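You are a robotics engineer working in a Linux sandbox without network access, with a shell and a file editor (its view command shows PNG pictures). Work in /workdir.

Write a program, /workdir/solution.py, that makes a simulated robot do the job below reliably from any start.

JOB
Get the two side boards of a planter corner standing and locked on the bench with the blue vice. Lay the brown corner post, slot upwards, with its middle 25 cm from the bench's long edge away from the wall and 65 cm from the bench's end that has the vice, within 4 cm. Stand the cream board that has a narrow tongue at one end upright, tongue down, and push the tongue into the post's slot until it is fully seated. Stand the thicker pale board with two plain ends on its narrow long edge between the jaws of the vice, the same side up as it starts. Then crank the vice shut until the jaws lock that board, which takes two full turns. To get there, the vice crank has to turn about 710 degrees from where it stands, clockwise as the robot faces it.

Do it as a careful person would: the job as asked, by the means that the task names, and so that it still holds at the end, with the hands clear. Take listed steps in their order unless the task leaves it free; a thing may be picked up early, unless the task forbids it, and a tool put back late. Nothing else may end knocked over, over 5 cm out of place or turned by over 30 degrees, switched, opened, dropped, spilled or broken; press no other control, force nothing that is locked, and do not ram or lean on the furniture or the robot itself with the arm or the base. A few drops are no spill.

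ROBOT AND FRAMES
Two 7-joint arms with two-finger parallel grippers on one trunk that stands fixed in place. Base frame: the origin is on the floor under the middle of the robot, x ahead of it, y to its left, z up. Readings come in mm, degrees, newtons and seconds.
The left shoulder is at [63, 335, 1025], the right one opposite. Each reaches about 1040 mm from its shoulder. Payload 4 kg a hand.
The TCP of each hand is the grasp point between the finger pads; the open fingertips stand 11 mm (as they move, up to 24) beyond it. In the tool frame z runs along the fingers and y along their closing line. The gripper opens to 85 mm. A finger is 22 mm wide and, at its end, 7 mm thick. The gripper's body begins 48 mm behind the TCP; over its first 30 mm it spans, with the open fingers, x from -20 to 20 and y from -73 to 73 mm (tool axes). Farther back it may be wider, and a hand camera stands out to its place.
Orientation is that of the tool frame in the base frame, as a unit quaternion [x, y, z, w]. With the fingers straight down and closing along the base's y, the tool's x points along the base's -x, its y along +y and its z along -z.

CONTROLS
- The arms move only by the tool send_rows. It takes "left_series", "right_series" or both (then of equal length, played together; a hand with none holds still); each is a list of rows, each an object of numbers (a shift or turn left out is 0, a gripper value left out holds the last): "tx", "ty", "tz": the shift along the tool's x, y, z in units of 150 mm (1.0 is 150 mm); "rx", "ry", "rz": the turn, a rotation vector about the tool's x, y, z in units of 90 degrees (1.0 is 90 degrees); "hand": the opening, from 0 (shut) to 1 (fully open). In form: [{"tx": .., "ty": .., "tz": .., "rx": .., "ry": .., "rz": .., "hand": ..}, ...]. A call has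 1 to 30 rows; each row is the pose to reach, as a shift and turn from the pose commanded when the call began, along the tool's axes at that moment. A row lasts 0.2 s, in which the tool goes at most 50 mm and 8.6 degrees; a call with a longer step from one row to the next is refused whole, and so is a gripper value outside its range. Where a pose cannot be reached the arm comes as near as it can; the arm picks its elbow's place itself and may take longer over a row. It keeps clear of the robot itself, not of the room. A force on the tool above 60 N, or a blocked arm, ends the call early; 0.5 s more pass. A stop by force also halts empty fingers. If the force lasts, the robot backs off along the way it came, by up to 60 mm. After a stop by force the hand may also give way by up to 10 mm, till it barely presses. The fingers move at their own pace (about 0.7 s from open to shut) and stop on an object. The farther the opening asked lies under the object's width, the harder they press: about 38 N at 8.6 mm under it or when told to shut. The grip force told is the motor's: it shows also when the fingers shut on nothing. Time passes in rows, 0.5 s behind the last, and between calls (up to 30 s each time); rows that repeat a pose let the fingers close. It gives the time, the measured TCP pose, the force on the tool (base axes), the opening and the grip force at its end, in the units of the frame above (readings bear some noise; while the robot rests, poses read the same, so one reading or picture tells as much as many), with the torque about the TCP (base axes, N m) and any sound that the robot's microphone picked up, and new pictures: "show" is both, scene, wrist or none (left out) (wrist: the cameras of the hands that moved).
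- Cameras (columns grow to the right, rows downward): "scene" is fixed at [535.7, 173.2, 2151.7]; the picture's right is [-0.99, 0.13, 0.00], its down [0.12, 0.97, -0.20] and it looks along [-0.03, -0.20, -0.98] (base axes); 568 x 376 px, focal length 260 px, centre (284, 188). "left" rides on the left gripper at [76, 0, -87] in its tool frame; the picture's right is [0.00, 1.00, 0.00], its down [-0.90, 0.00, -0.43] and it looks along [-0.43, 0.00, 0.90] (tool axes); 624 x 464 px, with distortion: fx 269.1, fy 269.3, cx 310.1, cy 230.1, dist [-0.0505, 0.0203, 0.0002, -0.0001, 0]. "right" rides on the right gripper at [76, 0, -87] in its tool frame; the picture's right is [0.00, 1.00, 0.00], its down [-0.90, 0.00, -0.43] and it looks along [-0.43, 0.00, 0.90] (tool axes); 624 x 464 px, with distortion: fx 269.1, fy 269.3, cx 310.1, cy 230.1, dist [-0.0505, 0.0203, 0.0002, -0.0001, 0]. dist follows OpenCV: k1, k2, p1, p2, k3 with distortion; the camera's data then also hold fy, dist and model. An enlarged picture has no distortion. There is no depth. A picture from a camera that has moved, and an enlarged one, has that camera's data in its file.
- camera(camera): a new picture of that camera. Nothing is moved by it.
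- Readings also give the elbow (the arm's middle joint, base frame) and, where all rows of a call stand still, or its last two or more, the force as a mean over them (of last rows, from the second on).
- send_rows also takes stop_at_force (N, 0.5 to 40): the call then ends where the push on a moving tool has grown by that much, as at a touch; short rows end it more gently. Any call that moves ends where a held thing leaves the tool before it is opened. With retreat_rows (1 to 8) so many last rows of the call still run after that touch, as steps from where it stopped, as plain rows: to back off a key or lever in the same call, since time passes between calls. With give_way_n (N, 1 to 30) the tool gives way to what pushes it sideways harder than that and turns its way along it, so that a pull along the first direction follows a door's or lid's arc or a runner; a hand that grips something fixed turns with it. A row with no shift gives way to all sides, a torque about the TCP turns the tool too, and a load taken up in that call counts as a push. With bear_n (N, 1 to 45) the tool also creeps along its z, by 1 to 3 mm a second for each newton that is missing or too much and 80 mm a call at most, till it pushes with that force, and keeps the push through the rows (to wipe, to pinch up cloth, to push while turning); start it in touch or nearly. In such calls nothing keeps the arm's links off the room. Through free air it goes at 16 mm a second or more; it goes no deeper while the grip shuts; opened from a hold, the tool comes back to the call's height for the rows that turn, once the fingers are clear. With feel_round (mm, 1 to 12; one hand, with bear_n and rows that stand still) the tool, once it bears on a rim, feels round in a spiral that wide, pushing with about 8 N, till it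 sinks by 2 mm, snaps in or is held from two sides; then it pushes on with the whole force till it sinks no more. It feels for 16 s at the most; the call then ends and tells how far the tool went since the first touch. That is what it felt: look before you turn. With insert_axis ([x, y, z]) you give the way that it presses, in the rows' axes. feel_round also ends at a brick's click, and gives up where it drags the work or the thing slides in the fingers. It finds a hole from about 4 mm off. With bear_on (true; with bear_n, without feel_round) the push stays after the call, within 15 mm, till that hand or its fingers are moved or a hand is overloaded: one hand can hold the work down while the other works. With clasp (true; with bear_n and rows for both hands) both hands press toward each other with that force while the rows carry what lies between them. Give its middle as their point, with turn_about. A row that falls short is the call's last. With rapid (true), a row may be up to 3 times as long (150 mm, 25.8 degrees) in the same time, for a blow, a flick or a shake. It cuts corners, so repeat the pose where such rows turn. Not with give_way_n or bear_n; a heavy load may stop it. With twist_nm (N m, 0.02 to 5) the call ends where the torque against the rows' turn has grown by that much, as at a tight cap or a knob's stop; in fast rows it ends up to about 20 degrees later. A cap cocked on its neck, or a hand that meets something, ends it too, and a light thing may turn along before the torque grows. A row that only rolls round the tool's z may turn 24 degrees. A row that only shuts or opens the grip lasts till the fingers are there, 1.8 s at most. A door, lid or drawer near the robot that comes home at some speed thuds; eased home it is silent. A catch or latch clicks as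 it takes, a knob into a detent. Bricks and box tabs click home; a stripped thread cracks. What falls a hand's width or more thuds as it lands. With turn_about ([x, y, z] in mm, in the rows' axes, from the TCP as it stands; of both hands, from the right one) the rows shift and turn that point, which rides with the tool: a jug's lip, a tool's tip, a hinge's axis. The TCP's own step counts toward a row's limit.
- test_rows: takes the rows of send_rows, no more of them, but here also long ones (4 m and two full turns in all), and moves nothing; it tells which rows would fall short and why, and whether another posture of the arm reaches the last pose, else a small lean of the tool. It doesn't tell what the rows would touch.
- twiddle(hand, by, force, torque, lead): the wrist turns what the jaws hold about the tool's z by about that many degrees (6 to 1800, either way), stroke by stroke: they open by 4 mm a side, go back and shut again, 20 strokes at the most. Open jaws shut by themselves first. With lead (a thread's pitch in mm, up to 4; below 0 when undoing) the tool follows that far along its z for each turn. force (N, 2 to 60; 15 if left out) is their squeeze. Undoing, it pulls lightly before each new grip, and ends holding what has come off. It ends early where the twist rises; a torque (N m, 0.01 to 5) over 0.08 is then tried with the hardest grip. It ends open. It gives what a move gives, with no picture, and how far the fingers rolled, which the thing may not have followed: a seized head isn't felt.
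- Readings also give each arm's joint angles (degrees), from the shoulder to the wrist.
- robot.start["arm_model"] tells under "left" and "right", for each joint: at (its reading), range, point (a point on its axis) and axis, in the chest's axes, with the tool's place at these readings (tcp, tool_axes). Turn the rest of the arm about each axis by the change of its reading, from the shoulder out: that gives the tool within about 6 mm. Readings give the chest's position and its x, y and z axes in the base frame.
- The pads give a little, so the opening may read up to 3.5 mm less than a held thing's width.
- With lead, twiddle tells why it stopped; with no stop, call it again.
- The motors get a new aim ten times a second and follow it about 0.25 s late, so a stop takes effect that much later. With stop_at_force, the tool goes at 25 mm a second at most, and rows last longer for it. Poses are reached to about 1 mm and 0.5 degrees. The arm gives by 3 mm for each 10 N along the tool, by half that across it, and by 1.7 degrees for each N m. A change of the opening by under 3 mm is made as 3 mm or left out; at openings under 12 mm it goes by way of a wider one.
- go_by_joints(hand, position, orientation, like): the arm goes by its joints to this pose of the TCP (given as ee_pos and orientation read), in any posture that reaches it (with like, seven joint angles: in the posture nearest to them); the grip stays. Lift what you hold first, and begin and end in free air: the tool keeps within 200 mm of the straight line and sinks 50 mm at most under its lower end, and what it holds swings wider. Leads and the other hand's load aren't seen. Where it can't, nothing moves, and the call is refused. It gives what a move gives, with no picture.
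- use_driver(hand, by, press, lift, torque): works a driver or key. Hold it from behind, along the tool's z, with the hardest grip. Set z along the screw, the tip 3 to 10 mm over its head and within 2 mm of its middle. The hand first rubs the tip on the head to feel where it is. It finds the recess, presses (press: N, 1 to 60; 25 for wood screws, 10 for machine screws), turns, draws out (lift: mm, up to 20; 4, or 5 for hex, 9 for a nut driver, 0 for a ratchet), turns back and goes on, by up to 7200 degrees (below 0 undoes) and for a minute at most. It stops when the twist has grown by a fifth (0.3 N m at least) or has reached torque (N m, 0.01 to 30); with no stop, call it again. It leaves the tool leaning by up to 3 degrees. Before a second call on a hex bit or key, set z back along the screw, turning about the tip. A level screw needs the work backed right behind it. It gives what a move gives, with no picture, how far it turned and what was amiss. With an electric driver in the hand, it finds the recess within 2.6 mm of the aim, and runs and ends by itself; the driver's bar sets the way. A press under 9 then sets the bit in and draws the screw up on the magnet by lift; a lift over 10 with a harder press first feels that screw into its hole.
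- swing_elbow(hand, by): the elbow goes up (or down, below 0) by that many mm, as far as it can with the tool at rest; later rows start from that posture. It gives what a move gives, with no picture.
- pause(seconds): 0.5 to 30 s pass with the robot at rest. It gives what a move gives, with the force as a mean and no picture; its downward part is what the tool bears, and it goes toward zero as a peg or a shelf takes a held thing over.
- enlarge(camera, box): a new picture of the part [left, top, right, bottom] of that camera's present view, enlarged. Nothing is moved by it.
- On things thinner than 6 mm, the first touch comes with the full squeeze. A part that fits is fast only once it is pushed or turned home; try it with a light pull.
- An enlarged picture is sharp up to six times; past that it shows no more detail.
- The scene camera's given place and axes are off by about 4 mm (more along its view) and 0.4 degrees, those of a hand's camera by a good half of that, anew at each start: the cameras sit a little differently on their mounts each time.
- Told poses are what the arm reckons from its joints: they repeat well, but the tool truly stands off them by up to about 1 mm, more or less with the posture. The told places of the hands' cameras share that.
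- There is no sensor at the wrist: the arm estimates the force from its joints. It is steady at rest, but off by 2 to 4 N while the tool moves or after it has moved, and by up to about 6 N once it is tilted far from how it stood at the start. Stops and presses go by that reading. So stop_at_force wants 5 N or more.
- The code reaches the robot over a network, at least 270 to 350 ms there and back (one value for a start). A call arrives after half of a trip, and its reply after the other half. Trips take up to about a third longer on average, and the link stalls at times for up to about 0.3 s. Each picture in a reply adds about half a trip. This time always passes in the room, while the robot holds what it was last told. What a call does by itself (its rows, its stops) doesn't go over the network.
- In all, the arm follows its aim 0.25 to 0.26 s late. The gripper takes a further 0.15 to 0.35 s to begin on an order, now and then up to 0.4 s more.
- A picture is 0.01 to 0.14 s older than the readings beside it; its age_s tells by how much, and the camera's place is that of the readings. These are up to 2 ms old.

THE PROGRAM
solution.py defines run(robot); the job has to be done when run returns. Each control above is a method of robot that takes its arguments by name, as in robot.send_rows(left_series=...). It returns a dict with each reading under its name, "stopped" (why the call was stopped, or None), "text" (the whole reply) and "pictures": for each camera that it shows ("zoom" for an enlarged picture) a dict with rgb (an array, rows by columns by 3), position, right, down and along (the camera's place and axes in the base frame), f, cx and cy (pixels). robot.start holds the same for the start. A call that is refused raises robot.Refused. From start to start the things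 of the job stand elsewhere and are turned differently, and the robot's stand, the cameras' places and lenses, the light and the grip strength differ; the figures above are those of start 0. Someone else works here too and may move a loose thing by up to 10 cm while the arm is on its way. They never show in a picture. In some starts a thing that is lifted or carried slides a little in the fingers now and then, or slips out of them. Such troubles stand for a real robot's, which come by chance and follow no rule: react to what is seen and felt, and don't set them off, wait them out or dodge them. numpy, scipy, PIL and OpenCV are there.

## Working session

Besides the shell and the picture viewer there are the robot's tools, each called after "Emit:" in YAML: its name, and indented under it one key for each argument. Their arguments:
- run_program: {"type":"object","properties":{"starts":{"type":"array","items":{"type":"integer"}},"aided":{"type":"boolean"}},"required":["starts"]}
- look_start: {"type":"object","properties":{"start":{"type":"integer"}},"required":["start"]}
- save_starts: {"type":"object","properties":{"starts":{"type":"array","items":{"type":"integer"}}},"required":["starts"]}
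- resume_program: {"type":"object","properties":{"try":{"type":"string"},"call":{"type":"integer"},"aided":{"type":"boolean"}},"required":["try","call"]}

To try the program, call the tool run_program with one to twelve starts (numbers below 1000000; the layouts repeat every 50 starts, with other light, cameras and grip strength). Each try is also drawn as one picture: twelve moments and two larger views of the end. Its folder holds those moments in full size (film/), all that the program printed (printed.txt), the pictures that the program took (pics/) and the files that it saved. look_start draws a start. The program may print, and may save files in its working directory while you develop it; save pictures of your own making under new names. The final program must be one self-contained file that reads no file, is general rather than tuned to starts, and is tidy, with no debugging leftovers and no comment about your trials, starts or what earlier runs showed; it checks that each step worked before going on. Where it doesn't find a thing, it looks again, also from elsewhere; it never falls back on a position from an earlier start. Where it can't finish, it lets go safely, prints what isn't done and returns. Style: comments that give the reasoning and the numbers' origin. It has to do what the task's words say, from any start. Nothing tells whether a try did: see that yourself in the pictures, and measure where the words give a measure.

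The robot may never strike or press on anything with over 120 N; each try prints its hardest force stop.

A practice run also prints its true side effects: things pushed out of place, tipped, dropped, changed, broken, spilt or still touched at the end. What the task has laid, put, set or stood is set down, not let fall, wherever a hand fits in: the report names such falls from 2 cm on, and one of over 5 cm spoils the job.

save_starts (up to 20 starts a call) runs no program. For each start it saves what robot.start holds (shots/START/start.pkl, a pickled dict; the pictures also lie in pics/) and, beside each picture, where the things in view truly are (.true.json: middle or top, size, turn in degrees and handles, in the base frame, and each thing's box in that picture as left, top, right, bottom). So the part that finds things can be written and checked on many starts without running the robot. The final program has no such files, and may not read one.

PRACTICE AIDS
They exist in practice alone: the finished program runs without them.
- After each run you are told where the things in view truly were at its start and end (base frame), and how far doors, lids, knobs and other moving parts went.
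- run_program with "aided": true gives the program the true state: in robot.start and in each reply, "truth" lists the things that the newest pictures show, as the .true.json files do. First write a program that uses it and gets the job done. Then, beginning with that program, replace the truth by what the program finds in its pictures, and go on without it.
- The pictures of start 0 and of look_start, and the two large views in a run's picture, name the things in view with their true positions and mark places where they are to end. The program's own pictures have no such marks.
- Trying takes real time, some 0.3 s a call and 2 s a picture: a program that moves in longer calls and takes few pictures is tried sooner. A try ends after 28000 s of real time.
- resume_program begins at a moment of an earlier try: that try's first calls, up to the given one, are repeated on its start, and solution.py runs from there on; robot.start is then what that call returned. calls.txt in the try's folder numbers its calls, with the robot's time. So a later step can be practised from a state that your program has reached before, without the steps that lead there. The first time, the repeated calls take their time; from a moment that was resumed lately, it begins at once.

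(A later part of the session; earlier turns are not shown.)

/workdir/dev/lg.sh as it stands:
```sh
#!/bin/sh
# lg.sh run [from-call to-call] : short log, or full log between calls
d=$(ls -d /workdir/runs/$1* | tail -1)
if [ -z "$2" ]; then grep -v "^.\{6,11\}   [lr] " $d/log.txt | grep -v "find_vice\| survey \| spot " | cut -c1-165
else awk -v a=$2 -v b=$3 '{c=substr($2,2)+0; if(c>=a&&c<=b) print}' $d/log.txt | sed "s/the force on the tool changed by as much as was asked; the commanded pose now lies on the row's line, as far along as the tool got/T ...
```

Emit:
run_program:
  starts: [103,104,55,65,67,119,81,82,87,72]
  aided: true

```text
start 103: the program ran to its end; ended at 678 s after 234 calls; force stops 0; side effects: none; picture: runs/030_start103/film.png
truly, at the start (base frame, mm): mortised post middle [660.0, -73.0, 882.0], turned -75.0 degrees; tenoned rail middle [747.0, 261.0, 865.0], turned 166.0 degrees; mortise top [660.0, -73.0, 875.0], turned -75.0 degrees; door rail middle [886.0, -54.0, 885.0], turned 136.0 degrees; vice jaws top [636.0, -330.0, 900.0], turned -90.0 degrees; vice crank middle [449.0, -330.0, 974.0], turned to 0.0 degrees (shut 0.0, open 1800.0); vice jaw middle [586.0, -330.0, 930.0], slid to 0.0 (shut 0.0, open 50.0)
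truly, at the end (base frame, mm): mortised post middle [752.0, 101.0, 882.0], turned 15.0 degrees; tenoned rail middle [752.0, 101.0, 976.0], turned 104.0 degrees; door rail middle [646.0, -328.0, 935.0], turned -90.0 degrees; vice jaws top [636.0, -330.0, 900.0], turned -90.0 degrees; vice crank middle [449.0, -325.0, 974.0], turned to 713.9 degrees (shut 0.0, open 1800.0)
truly, parts that move: vice crank turns from 0 (shut) to 1800 (open) degrees: 0 at the start, 0 to 713.9 on the way, 713.9 at the end; vice jaw slides from 0 (shut) to 50 (open) mm: 0 at the start, 0 to 19.8 on the way, 19.8 at the end; radio volume knob turns from 0 (shut) to 270 (open) degrees: 0 at the start, 0 to 0 on the way, 0 at the end; radio tuning knob turns from 0 (shut) to 270 (open) degrees: 0 at the start, 0 to 0 on the way, 0 at the end; wax warmer switch turns from 0 (shut) to 90 (open) degrees: 0 at the start, 0 to 0 on the way, 0 at the end
Trying again: the left hand was stopped (stopped in row 4 (left hand): the held thing left the tool; the commanded pose is now the measured one).
The job is done.
plbL4.2 t-45 x8 h60 | tobL3.5 t0 x46 h0 | tobL3.4 t0 x30 h0 | tobL12.9 t25 x-4 l-6 h59 | tobL3.5 t15 x-2 h60 | pobL1.8 t-30 x1 h0 | toSL0.7 t35 x-15 h137 | plVR1.5 t-30 x5 h60 | crank left 0.6 [0.42, -0.31, -0.85] sim 678 s, 234 calls, 44 pics

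start 104: the program ran to its end; ended at 362 s after 131 calls; force stops 0; side effects: none; picture: runs/030_start104/film.png
truly, at the start (base frame, mm): mortised post middle [677.0, 329.0, 882.0], turned -83.0 degrees; joinery bench top top [830.0, 550.0, 850.0], turned -90.0 degrees; tenoned rail middle [634.0, 633.0, 865.0], turned -57.0 degrees; mortise top [677.0, 329.0, 875.0], turned -83.0 degrees; door rail middle [856.0, 159.0, 885.0], turned 121.0 degrees; vice jaws top [586.0, -230.0, 900.0], turned -90.0 degrees; vice crank middle [399.0, -230.0, 974.0], turned to 0.0 degrees (shut 0.0, open 1800.0); vice jaw middle [536.0, -230.0, 930.0], slid to 0.0 (shut 0.0, open 50.0)
truly, at the end (base frame, mm): mortised post middle [707.0, 200.0, 882.0], turned -75.0 degrees; joinery bench top top [830.0, 550.0, 850.0], turned -90.0 degrees; tenoned rail middle [707.0, 200.0, 976.0], turned 110.0 degrees; mortise top [707.0, 200.0, 875.0], turned -75.0 degrees; door rail middle [596.0, -228.0, 935.0], turned 90.0 degrees; vice crank middle [399.0, -224.0, 974.0], turned to 713.2 degrees (shut 0.0, open 1800.0)
truly, parts that move: vice crank turns from 0 (shut) to 1800 (open) degrees: 0 at the start, 0 to 713.4 on the way, 713.2 at the end; vice jaw slides from 0 (shut) to 50 (open) mm: 0 at the start, 0 to 19.8 on the way, 19.8 at the end; wax warmer switch turns from 0 (shut) to 90 (open) degrees: 0 at the start, 0 to 0 on the way, 0 at the end; radio volume knob turns from 0 (shut) to 270 (open) degrees: 0 at the start, 0 to 0 on the way, 0 at the end; radio tuning knob turns from 0 (shut) to 270 (open) degrees: 0 at the start, 0 to 0 on the way, 0 at the end
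The job is done.
plbL3.3 t-45 x8 h30 | pobL1.4 t-15 x0 h0 | toSL1.1 t35 x-15 h141 | plVR0.9 t0 x0 h45 | crank left 0.5 [0.42, -0.0, -0.91] sim 362 s, 131 calls, 27 pics

start 55: the program ran to its end; ended at 425 s after 153 calls; force stops 0; side effects: none; picture: runs/030_start55/film.png
truly, at the start (base frame, mm): mortised post middle [660.0, -120.0, 882.0], turned -169.0 degrees; joinery bench top top [780.0, 450.0, 850.0], turned -90.0 degrees; tenoned rail middle [695.0, 336.0, 865.0], turned 119.0 degrees; mortise top [660.0, -120.0, 875.0], turned -169.0 degrees; door rail middle [865.0, 30.0, 885.0], turned -168.0 degrees; vice jaws top [536.0, -330.0, 900.0], turned -90.0 degrees; vice crank middle [349.0, -330.0, 974.0], turned to 0.0 degrees (shut 0.0, open 1800.0); vice jaw middle [486.0, -330.0, 930.0], slid to 0.0 (shut 0.0, open 50.0)
truly, at the end (base frame, mm): mortised post middle [655.0, 101.0, 882.0], turned -165.0 degrees; joinery bench top top [780.0, 450.0, 850.0], turned -90.0 degrees; tenoned rail middle [655.0, 101.0, 976.0], turned 37.0 degrees; door rail middle [546.0, -329.0, 935.0], turned -90.0 degrees; vice crank middle [349.0, -325.0, 974.0], turned to 714.2 degrees (shut 0.0, open 1800.0)
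truly, parts that move: vice crank turns from 0 (shut) to 1800 (open) degrees: 0 at the start, 0 to 714.2 on the way, 714.2 at the end; vice jaw slides from 0 (shut) to 50 (open) mm: 0 at the start, 0 to 19.8 on the way, 19.8 at the end; radio tuning knob turns from 0 (shut) to 270 (open) degrees: 0 at the start, 0 to 0 on the way, 0 at the end; radio volume knob turns from 0 (shut) to 270 (open) degrees: 0 at the start, 0 to 0 on the way, 0 at the end; wax warmer switch turns from 0 (shut) to 90 (open) degrees: 0 at the start, 0 to 0 on the way, 0 at the end
Trying again: the hand lost the crank after 705 degrees.
The job is done.
tobL1.2 t0 x0 h0 | pobR2.4 t30 x-1 h30 | toSL1.3 t35 x-15 h139 | plVR2.3 t45 x-8 h60 | crank left 0.8 [0.42, -0.58, -0.69] | crank left 0.9 [0.64, -0.49, -0.59] sim 425 s, 153 calls, 30 pics

start 65: the program ran to its end; ended at 464 s after 156 calls; force stops 0; side effects: none; picture: runs/030_start65/film.png
truly, at the start (base frame, mm): mortised post middle [554.0, 4.0, 882.0], turned 91.0 degrees; joinery bench top top [830.0, 500.0, 850.0], turned -90.0 degrees; tenoned rail middle [560.0, 294.0, 865.0], turned -163.0 degrees; mortise top [554.0, 4.0, 875.0], turned 91.0 degrees; door rail middle [799.0, 133.0, 885.0], turned -164.0 degrees; vice jaws top [586.0, -280.0, 900.0], turned -90.0 degrees; vice crank middle [399.0, -280.0, 974.0], turned to 0.0 degrees (shut 0.0, open 1800.0); vice jaw middle [536.0, -280.0, 930.0], slid to 0.0 (shut 0.0, open 50.0)
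truly, at the end (base frame, mm): mortised post middle [708.0, 154.0, 882.0], turned 15.0 degrees; joinery bench top top [830.0, 500.0, 850.0], turned -90.0 degrees; tenoned rail middle [708.0, 153.0, 976.0], turned 28.0 degrees; door rail middle [596.0, -278.0, 935.0], turned -90.0 degrees; vice crank middle [399.0, -275.0, 974.0], turned to 714.2 degrees (shut 0.0, open 1800.0)
truly, parts that move: vice crank turns from 0 (shut) to 1800 (open) degrees: 0 at the start, 0 to 714.3 on the way, 714.2 at the end; vice jaw slides from 0 (shut) to 50 (open) mm: 0 at the start, 0 to 19.8 on the way, 19.8 at the end; radio volume knob turns from 0 (shut) to 270 (open) degrees: 0 at the start, 0 to 0 on the way, 0 at the end; radio tuning knob turns from 0 (shut) to 270 (open) degrees: 0 at the start, 0 to 0 on the way, 0 at the end
The job is done.
plbR2.6 t45 x-8 h0 | tobL1.7 t0 x0 h0 | pobL2.0 t15 x0 h0 | toSL0.9 t35 x-15 h138 | plVR1.6 t30 x-5 h60 | crank left 0.6 [0.42, -0.31, -0.85] sim 463 s, 156 calls, 31 pics

start 67: the program ran to its end; ended at 439 s after 163 calls; force stops 0; side effects: none; picture: runs/030_start67/film.png
truly, at the start (base frame, mm): mortised post middle [562.0, 24.0, 882.0], turned -2.0 degrees; joinery bench top top [830.0, 500.0, 850.0], turned -90.0 degrees; tenoned rail middle [685.0, 222.0, 865.0], turned 24.0 degrees; mortise top [562.0, 24.0, 875.0], turned -2.0 degrees; door rail middle [873.0, -35.0, 885.0], turned -79.0 degrees; vice jaws top [586.0, -280.0, 900.0], turned -90.0 degrees; vice crank middle [399.0, -280.0, 974.0], turned to 0.0 degrees (shut 0.0, open 1800.0); vice jaw middle [536.0, -280.0, 930.0], slid to 0.0 (shut 0.0, open 50.0)
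truly, at the end (base frame, mm): mortised post middle [703.0, 150.0, 882.0], turned 16.0 degrees; tenoned rail middle [702.0, 150.0, 976.0], turned -16.0 degrees; door rail middle [596.0, -280.0, 935.0], turned -90.0 degrees; vice crank middle [399.0, -275.0, 974.0], turned to 714.1 degrees (shut 0.0, open 1800.0)
truly, parts that move: vice crank turns from 0 (shut) to 1800 (open) degrees: 0 at the start, 0 to 714.2 on the way, 714.1 at the end; vice jaw slides from 0 (shut) to 50 (open) mm: 0 at the start, 0 to 19.8 on the way, 19.8 at the end; radio volume knob turns from 0 (shut) to 270 (open) degrees: 0 at the start, 0 to 0 on the way, 0 at the end; radio tuning knob turns from 0 (shut) to 270 (open) degrees: 0 at the start, 0 to 0 on the way, 0 at the end; wax warmer switch turns from 0 (shut) to 90 (open) degrees: 0 at the start, 0 to 0 on the way, 0 at the end
The job is done.
plbL7.7 t-30 x5 l-35 h63 | tobL1.4 t15 x-2 h0 | pobL1.7 t15 x0 h0 | toSL1.3 t35 x-15 h139 | plVR1.3 t30 x-5 h60 | crank left 0.6 [0.42, -0.31, -0.85] sim 438 s, 163 calls, 31 pics

start 119: the program ran to its end; ended at 459 s after 157 calls; force stops 0; side effects: none; picture: runs/030_start119/film.png
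truly, at the start (base frame, mm): mortised post middle [606.0, -42.0, 882.0], turned -51.0 degrees; tenoned rail middle [755.0, 221.0, 865.0], turned 162.0 degrees; mortise top [606.0, -42.0, 875.0], turned -51.0 degrees; door rail middle [936.0, -202.0, 885.0], turned 1.0 degrees; vice jaws top [636.0, -330.0, 900.0], turned -90.0 degrees; vice crank middle [449.0, -330.0, 974.0], turned to 0.0 degrees (shut 0.0, open 1800.0); vice jaw middle [586.0, -330.0, 930.0], slid to 0.0 (shut 0.0, open 50.0)
truly, at the end (base frame, mm): mortised post middle [759.0, 98.0, 882.0], turned 15.0 degrees; tenoned rail middle [759.0, 98.0, 976.0], turned -63.0 degrees; door rail middle [646.0, -333.0, 935.0], turned 90.0 degrees; vice jaws top [636.0, -330.0, 900.0], turned -90.0 degrees; vice crank middle [449.0, -325.0, 974.0], turned to 714.0 degrees (shut 0.0, open 1800.0)
truly, parts that move: vice crank turns from 0 (shut) to 1800 (open) degrees: 0 at the start, 0 to 714.1 on the way, 714 at the end; vice jaw slides from 0 (shut) to 50 (open) mm: 0 at the start, 0 to 19.8 on the way, 19.8 at the end; wax warmer switch turns from 0 (shut) to 90 (open) degrees: 0 at the start, 0 to 0 on the way, 0 at the end; radio volume knob turns from 0 (shut) to 270 (open) degrees: 0 at the start, 0 to 0 on the way, 0 at the end; radio tuning knob turns from 0 (shut) to 270 (open) degrees: 0 at the start, 0 to 0 on the way, 0 at the end
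Trying again: the tongued board is not where it was.
The job is done.
tobL2.3 t0 x46 h0 | tobL1.7 t0 x0 h0 | pobL1.8 t-30 x1 h0 | toSL0.9 t35 x-15 h138 | plVR2.8 t45 x-8 h85 | crank left 0.6 [0.42, -0.31, -0.85] sim 459 s, 156 calls, 32 pics

start 81: the program ran to its end; ended at 508 s after 174 calls; force stops 0; side effects: none; picture: runs/030_start81/film.png
truly, at the start (base frame, mm): mortised post middle [678.0, 21.0, 882.0], turned -150.0 degrees; joinery bench top top [830.0, 500.0, 850.0], turned -90.0 degrees; tenoned rail middle [719.0, 280.0, 865.0], turned -89.0 degrees; mortise top [678.0, 21.0, 875.0], turned -150.0 degrees; door rail middle [921.0, 40.0, 885.0], turned 114.0 degrees; vice jaws top [586.0, -280.0, 900.0], turned -90.0 degrees; vice crank middle [399.0, -280.0, 974.0], turned to 0.0 degrees (shut 0.0, open 1800.0); vice jaw middle [536.0, -280.0, 930.0], slid to 0.0 (shut 0.0, open 50.0)
truly, at the end (base frame, mm): mortised post middle [703.0, 152.0, 882.0], turned -135.0 degrees; tenoned rail middle [703.0, 152.0, 976.0], turned -65.0 degrees; door rail middle [596.0, -280.0, 935.0], turned -90.0 degrees; vice crank middle [399.0, -275.0, 974.0], turned to 714.2 degrees (shut 0.0, open 1800.0)
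truly, parts that move: vice crank turns from 0 (shut) to 1800 (open) degrees: 0 at the start, 0 to 714.2 on the way, 714.2 at the end; vice jaw slides from 0 (shut) to 50 (open) mm: 0 at the start, 0 to 19.8 on the way, 19.8 at the end; radio volume knob turns from 0 (shut) to 270 (open) degrees: 0 at the start, 0 to 0 on the way, 0 at the end; radio tuning knob turns from 0 (shut) to 270 (open) degrees: 0 at the start, 0 to 0 on the way, 0 at the end; wax warmer switch turns from 0 (shut) to 90 (open) degrees: 0 at the start, 0 to 0 on the way, 0 at the end
The job is done.
tobL1.6 t0 x0 h0 | tobL0.6 t0 x0 h0 | pobL6.3 t15 x0 h0 | plbL7.9 t-30 x5 l-35 h62 | toSL1.7 t25 x-14 h135 | plVR1.3 t-15 x3 h60 | crank left 0.6 [0.42, -0.31, -0.85] sim 508 s, 174 calls, 35 pics

start 82: the program ran to its end; ended at 429 s after 154 calls; force stops 0; side effects: none; picture: runs/030_start82/film.png
truly, at the start (base frame, mm): mortised post middle [603.0, 0.0, 882.0], turned -174.0 degrees; joinery bench top top [830.0, 550.0, 850.0], turned -90.0 degrees; tenoned rail middle [666.0, 420.0, 865.0], turned 118.0 degrees; mortise top [603.0, 0.0, 875.0], turned -174.0 degrees; door rail middle [772.0, 175.0, 885.0], turned 30.0 degrees; vice jaws top [586.0, -230.0, 900.0], turned -90.0 degrees; vice crank middle [399.0, -230.0, 974.0], turned to 0.0 degrees (shut 0.0, open 1800.0); vice jaw middle [536.0, -230.0, 930.0], slid to 0.0 (shut 0.0, open 50.0)
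truly, at the end (base frame, mm): mortised post middle [708.0, 201.0, 882.0], turned -135.0 degrees; joinery bench top top [830.0, 550.0, 850.0], turned -90.0 degrees; tenoned rail middle [708.0, 201.0, 976.0], turned -44.0 degrees; door rail middle [596.0, -229.0, 935.0], turned 90.0 degrees; vice crank middle [399.0, -224.0, 974.0], turned to 713.1 degrees (shut 0.0, open 1800.0)
truly, parts that move: vice crank turns from 0 (shut) to 1800 (open) degrees: 0 at the start, 0 to 713.2 on the way, 713.1 at the end; vice jaw slides from 0 (shut) to 50 (open) mm: 0 at the start, 0 to 19.8 on the way, 19.8 at the end; radio volume knob turns from 0 (shut) to 270 (open) degrees: 0 at the start, 0 to 0 on the way, 0 at the end; radio tuning knob turns from 0 (shut) to 270 (open) degrees: 0 at the start, 0 to 0 on the way, 0 at the end
The job is done.
plbL2.0 t30 x-5 h20 | tobL1.1 t0 x0 h0 | pobL2.3 t15 x0 h60 | toSL1.3 t25 x-14 h135 | plVR1.1 t15 x-3 h60 | crank left 0.5 [0.42, -0.0, -0.91] sim 429 s, 154 calls, 31 pics

start 87: the program ran to its end; ended at 460 s after 162 calls; force stops 0; side effects: none; picture: runs/030_start87/film.png
truly, at the start (base frame, mm): mortised post middle [678.0, 32.0, 882.0], turned -98.0 degrees; joinery bench top top [880.0, 500.0, 850.0], turned -90.0 degrees; tenoned rail middle [758.0, 406.0, 865.0], turned 102.0 degrees; mortise top [678.0, 32.0, 875.0], turned -98.0 degrees; door rail middle [880.0, 157.0, 885.0], turned 57.0 degrees; vice jaws top [636.0, -280.0, 900.0], turned -90.0 degrees; vice crank middle [449.0, -280.0, 974.0], turned to 0.0 degrees (shut 0.0, open 1800.0); vice jaw middle [586.0, -280.0, 930.0], slid to 0.0 (shut 0.0, open 50.0)
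truly, at the end (base frame, mm): mortised post middle [756.0, 153.0, 882.0], turned -135.0 degrees; joinery bench top top [880.0, 500.0, 850.0], turned -90.0 degrees; tenoned rail middle [756.0, 153.0, 976.0], turned -43.0 degrees; door rail middle [646.0, -279.0, 935.0], turned 90.0 degrees; vice jaws top [636.0, -280.0, 900.0], turned -90.0 degrees; vice crank middle [449.0, -275.0, 974.0], turned to 714.1 degrees (shut 0.0, open 1800.0)
truly, parts that move: vice crank turns from 0 (shut) to 1800 (open) degrees: 0 at the start, 0 to 714.2 on the way, 714.1 at the end; vice jaw slides from 0 (shut) to 50 (open) mm: 0 at the start, 0 to 19.8 on the way, 19.8 at the end; radio tuning knob turns from 0 (shut) to 270 (open) degrees: 0 at the start, 0 to 0 on the way, 0 at the end; radio volume knob turns from 0 (shut) to 270 (open) degrees: 0 at the start, 0 to 0 on the way, 0 at the end; wax warmer switch turns from 0 (shut) to 90 (open) degrees: 0 at the start, 0 to 0 on the way, 0 at the end
Trying again: the plain board is not where it was.
The job is done.
plbR5.5 t45 x-73 drag h0 | tobL4.5 t0 x0 l6 h0 | pobR2.7 t45 x-2 h0 | toSL0.9 t35 x-15 h140 | plVR3.9 t-45 x8 h84 | crank left 0.6 [0.42, -0.31, -0.85] sim 459 s, 162 calls, 33 pics

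start 72: the program ran to its end; ended at 456 s after 156 calls; force stops 0; side effects: none; picture: runs/030_start72/film.png
truly, at the start (base frame, mm): mortised post middle [659.0, 124.0, 882.0], turned 9.0 degrees; joinery bench top top [880.0, 450.0, 850.0], turned -90.0 degrees; tenoned rail middle [595.0, 584.0, 865.0], turned -129.0 degrees; mortise top [659.0, 124.0, 875.0], turned 9.0 degrees; door rail middle [795.0, -96.0, 885.0], turned 152.0 degrees; vice jaws top [636.0, -330.0, 900.0], turned -90.0 degrees; vice crank middle [449.0, -330.0, 974.0], turned to 0.0 degrees (shut 0.0, open 1800.0); vice jaw middle [586.0, -330.0, 930.0], slid to 0.0 (shut 0.0, open 50.0)
truly, at the end (base frame, mm): mortised post middle [756.0, 101.0, 882.0], turned -45.0 degrees; joinery bench top top [880.0, 450.0, 850.0], turned -90.0 degrees; tenoned rail middle [756.0, 101.0, 976.0], turned 130.0 degrees; mortise top [756.0, 101.0, 875.0], turned -45.0 degrees; door rail middle [646.0, -331.0, 935.0], turned -90.0 degrees; vice jaws top [636.0, -330.0, 900.0], turned -90.0 degrees; vice crank middle [449.0, -325.0, 974.0], turned to 714.0 degrees (shut 0.0, open 1800.0)
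truly, parts that move: vice crank turns from 0 (shut) to 1800 (open) degrees: 0 at the start, 0 to 714 on the way, 714 at the end; vice jaw slides from 0 (shut) to 50 (open) mm: 0 at the start, 0 to 19.8 on the way, 19.8 at the end; wax warmer switch turns from 0 (shut) to 90 (open) degrees: 0 at the start, 0 to 0 on the way, 0 at the end; radio volume knob turns from 0 (shut) to 270 (open) degrees: 0 at the start, 0 to 0 on the way, 0 at the end; radio tuning knob turns from 0 (shut) to 270 (open) degrees: 0 at the start, 0 to 0 on the way, 0 at the end
The job is done.
pobL4.6 t15 x0 h0 | tobL1.4 t0 x0 h0 | pobL2.4 t30 x-1 h0 | toSL1.6 t35 x-15 h141 | plVR2.4 t-30 x5 h60 | crank left 0.6 [0.42, -0.31, -0.85] sim 456 s, 156 calls, 30 pics
```

```bash
cd /workdir/dev; grep -n "crank\|##" ../runs/030_start55/log.txt | cut -c1-150; sed -n '/PLAN crank/,$p' ../runs/030_start55/log.txt | cut -c1-230 | head -50; echo; sh lg.sh 030_start103 | cut -c1-200 | head -32
```

```text
110:  314 c111 PLAN crank left 0.8 [0.42, -0.58, -0.69] 3s
123:  363 c127 ## Trying again: the hand lost the crank after 705 degrees.
129:  379 c134 PLAN crank left 0.9 [0.64, -0.49, -0.59] 2s
143:  425 c153 ## The job is done.
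  314 c111 PLAN crank left 0.8 [0.42, -0.58, -0.69] 3s
  329 c114   l 5   [ 262.8 -260.  1091.2] F [0.8 1.2 0.9] w 85.2 0.0  
  332 c117   l 2   [ 282.6 -288.8 1059.2] F [0.6 1.1 1.9] w 85.2 0.1  
  335 c118   l 13 {'stop_at_force': 10}  [ 309.8 -327.4 1014.7] F [-0.7 -0.5  1.5] w 85.2 0.0  
  337 c119   l 1  {'hand': 0.0} [ 309.5 -326.3 1013.4] F [-1.6  2.   1.7] w 23.6 36.6 HELD doo [-178   47  152] z935 t0 
  340 c120   l 12   [ 309.7 -412.7  936.2] F [-1.1  3.2  7.3] w 23.1 37.0 HELD doo [-226   64   49] z935 t0 
  344 c121   l 12   [ 309.1 -333.3  846.4] F [-0.2 -9.3  2.1] w 23.1 36.3 HELD doo [-235  -53   33] z935 t0 
  347 c122   l 12   [ 309.5 -236.   923.2] F [-3.2 14.3 -5.1] w 24.0 36.9 HELD doo [-183  -82  140] z935 t0 
  350 c123   l 12   [ 309.3 -322.3 1015.6] F [-1.8 10.4 -1.1] w 23.6 36.8 HELD doo [-176   45  157] z935 t0 
  353 c124   l 12   [ 309.2 -410.3  937.8] F [-2.8 10.9  5.3] w 23.1 36.8 HELD doo [-228   64   53] z935 t0 
  357 c125   l 12   [ 309.  -333.3  848.1] F [ 1.4 -8.4 -2.1] w 23.1 36.9 HELD doo [-240  -52   36] z935 t0 
  360 c126   l 12   [ 309.  -234.7  924.7] F [-1.6 16.2 -8.1] w 24.0 36.8 HELD doo [-190  -83  145] z935 t0 
  363 c127   l 9   [ 309.2 -295.8 1038.1] F [1.1 1.1 0.6] w 0.0 22.8 HELD doo [-168   46  193] z935 t0 stopped in row 9 (left hand): the held thing left the tool; the commanded pose is now the measured one
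  363 c127 ## Trying again: the hand lost the crank after 705 degrees.
  365 c128   l 1  {'hand': 0.7058823529411765} [ 307.6 -295.4 1035.7] F [0.4 0.6 1.5] w 60.0 0.1  
  367 c129   l 5   [ 279.8 -256.8 1079.5] F [0.5 1.  2.1] w 60.0 0.2  
  369 c130   l 5   [ 262.8 -213.8 1219.5] F [-0.5  1.1  1.1] w 60.0 0.1  
  370 c131   l 1  {'hand': 1.0} [ 263.1 -213.6 1219.4] F [-0.2  1.   0.9] w 84.8 0.1  
  379 c134 spot 28 post sup 0.82 ends 0.76 err [0.4 1.7 0.5] yaw 0.1 tilt 0/0.0
  379 c134 PLAN crank left 0.9 [0.64, -0.49, -0.59] 2s
  394 c137   l 6   [ 237.2 -249.9 1075.1] F [-0.9  0.   1.7] w 84.8 0.1  
  396 c140   l 2   [ 267.3 -278.7 1049.5] F [0.  0.6 1.9] w 85.2 0.0  
  400 c141   l 14 {'stop_at_force': 10}  [ 308.2 -312.6 1012.1] F [0.  0.7 1.3] w 84.8 0.1  
  402 c142   l 1  {'hand': 0.0} [ 307.7 -313.6 1012.8] F [-0.8  0.   2.9] w 23.6 36.8 HELD doo [137 -38 207] z935 t0 
  403 c143   l 1   [ 307.7 -313.5 1012.7] F [-3.7  9.1  3.4] w 23.6 36.7 HELD doo [136 -37 208] z935 t0 
  404 c144   l 1   [ 307.7 -314.6 1012.8] F [-6.2 15.6  5.4] w 23.6 37.1 HELD doo [136 -37 208] z935 t0 
  405 c145   l 1   [ 307.7 -315.6 1013. ] F [-8.  21.5  6.7] w 23.6 36.8 HELD doo [135 -37 208] z935 t0 
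  406 c146   l 1   [ 307.5 -317.1 1012.9] F [-9.7 28.8  6.9] w 23.6 36.7 HELD doo [135 -39 208] z935 t0 
  407 c147   l 1   [ 307.5 -317.2 1012.8] F [ 1.1 -0.6  2.1] w 23.6 37.3 HELD doo [135 -39 208] z935 t0 
  409 c148   l 1  {'hand': 1.0} [ 307.  -316.5 1013. ] F [0.7 1.5 2.6] w 85.2 0.2  
  411 c149   l 6   [ 234.2 -264.7 1077.2] F [0.4 0.1 0.8] w 85.2 0.0  
  413 c150   l 6   [ 223.7 -226.6 1220.1] F [-0.1  0.4  1.1] w 85.2 0.1  
  425 c153 spot 30 post sup 0.81 ends 0.70 err [0.5 1.8 0.5] yaw 0.0 tilt 0/0.0
  425 c153 ## The job is done.

   53 c13 PLAN plbL4.2 t-45 x8 h60 4s
   85 c19 fit 6 track plain sup 0.70 ends 0.60 by [-2.4  0.1  0. ] [ 0.   0.  -0.1] err [-0.6 -1.8  0. ] yaw -0.0 tilt 0/0.0
   90 c23 fit 7 track plain sup 0.69 ends 0.65 by [-0.1  0.   0. ] [ 0.  0. -0.] err [-0.5 -1.9  0. ] yaw -0.0 tilt 0/0.0
  111 c32 fit 8 track plain sup 0.76 ends 0.72 by [-0.6  1.3  0. ] [ 0.   0.  -0.2] err [1.2 0.2 0. ] yaw -0.1 tilt 0/0.0
  123 c36 PLAN tobL3.5 t0 x46 h0 10s
  152 c41 fit 10 track tongued sup 0.79 ends 0.86 by [-0.3  0.7  0. ] [0. 0. 0.] err [ 0.1 -1.6  0. ] yaw 0.4 tilt 0/0.0
  158 c45 fit 11 track tongued sup 0.75 ends 0.73 by [ 0.1 -0.   0. ] [0. 0. 0.] err [ 0.  -1.5  0. ] yaw 0.4 tilt 0/0.0
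  167 c49 ## Trying again: the left hand was stopped (stopped in row 4 (left hand): the held thing left the tool; the commanded pose is now the measured one).
  198 c64 fit 13 track tongued sup 0.93 ends 0.91 by [ 0.2 -0.3  0. ] [ 0.  -0.  -0.1] err [-0.8 -2.   0. ] yaw 0.3 tilt 0/0.0
  198 c64 PLAN tobL3.4 t0 x30 h0 16s
  245 c69 fit 16 track tongued sup 0.74 ends 0.65 by [-0.2  0.4 -0. ] [ 0.  -0.  -0.1] err [-0.8 -2.5  0. ] yaw 0.3 tilt 0/0.0
  250 c73 fit 17 track tongued sup 0.77 ends 0.78 by [-0.2 -0.5  0. ] [-0.  0.  0.] err [-0.5 -2.   0. ] yaw 0.3 tilt 0/0.0
  270 c82 fit 18 track tongued sup 0.76 ends 0.77 by [-1.8  0.1  0. ] [0.  0.  0.1] err [-1.1 -1.8  0. ] yaw 0.4 tilt 0/0.0
  281 c86 PLAN tobL12.9 t25 x-4 l-6 h59 14s
  314 c91 fit 20 track tongued sup 0.74 ends 0.69 by [ 1.4 -2.   0. ] [ 0.  0. -0.] err [ 1.1 -0.6  0. ] yaw 0.4 tilt 0/0.0
  320 c95 fit 21 track tongued sup 0.78 ends 0.78 by [-0.  -0.1  0. ] [ 0.  0. -0.] err [ 1.2 -0.7  0. ] yaw 0.4 tilt 0/0.0
  344 c105 fit 22 track tongued sup 0.77 ends 0.82 by [-0.2 -0.9  0. ] [ 0.   0.  -0.2] err [-1.1 -0.8  0. ] yaw 0.3 tilt 0/0.0
  353 c109 PLAN tobL3.5 t15 x-2 h60 5s
  378 c114 fit 24 track tongued sup 0.75 ends 0.75 by [-0.1 -0.   0. ] [0.  0.  0.1] err [-1.1 -0.7  0. ] yaw 0.3 tilt 0/0.0
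  383 c118 fit 25 track tongued sup 0.71 ends 0.69 by [ 0.1 -0.1  0. ] [ 0.  0. -0.] err [-1.2 -0.8  0. ] yaw 0.3 tilt 0/0.0
  404 c127 fit 26 track tongued sup 0.76 ends 0.74 by [-1.4 -1.7  0. ] [ 0.   0.  -0.1] err [ 0.8 -0.8  0. ] yaw 0.2 tilt 0/0.0
  414 c131 PLAN pobL1.8 t-30 x1 h0 3s
  438 c136 fit 28 track post sup 0.83 ends 0.80 by [-1.5  0.   0. ] [ 0.   0.  -0.1] err [-0.9 -1.4  0.5] yaw -0.6 tilt 0/0.0
  444 c140 fit 29 track post sup 0.92 ends 0.95 by [-0.5  0.2  0. ] [ 0.   0.  -0.1] err [-1.  -1.8  0.5] yaw -0.6 tilt 0/0.0
  463 c149 fit 30 track post sup 0.78 ends 0.35 by [0.3 1.7 0. ] [ 0.   0.  -0.1] err [ 0.8 -1.5  0.5] yaw -0.0 tilt 0/0.0
  475 c153 PLAN toSL0.7 t35 x-15 h137 1s
  497 c158 fit 32 track tongued sup 0.75 ends 0.73 by [ 0.5 -0.4  0. ] [0.  0.  0.1] err [ 1.4 -0.6  0. ] yaw 0.3 tilt 0/0.0
  502 c162 fit 33 track tongued sup 0.77 ends 0.77 by [0.3 0.2 0. ] [ 0.   0.  -0.1] err [ 1.4 -0.3  0. ] yaw 0.2 tilt 0/0.0
  509 c165 fit 34 track tongued sup 0.82 ends 0.78 by [ 0.3 -0.1  0. ] [ 0.  0. -0.] err [ 1.7 -0.1  0. ] yaw 0.2 tilt 0/0.0
  515 c168 fit 35 see_held tongued sup 0.73 ends 0.78 by [-0.6 -0.  -0.4] [-0.  -0.6  0. ] err [ 1.4 -1.5  0. ] yaw 38.7 tilt 90/89.6
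  518 c171 fit 36 see_held tongued sup 0.78 ends 0.84 by [ 1.7 -0.   0.4] [ 0.  1. -0.] err [ 1.6 -1.2 -1. ] yaw -2.0 tilt 91/89.1
  518 c171 fit 36 see_slot slot sup 0.90 ends 0.88 by [-0.9 -0.5  0. ] [0.  0.  0.2] err [ 1.5 -0.8  0.5] yaw 0.1 tilt 0/0.0
```

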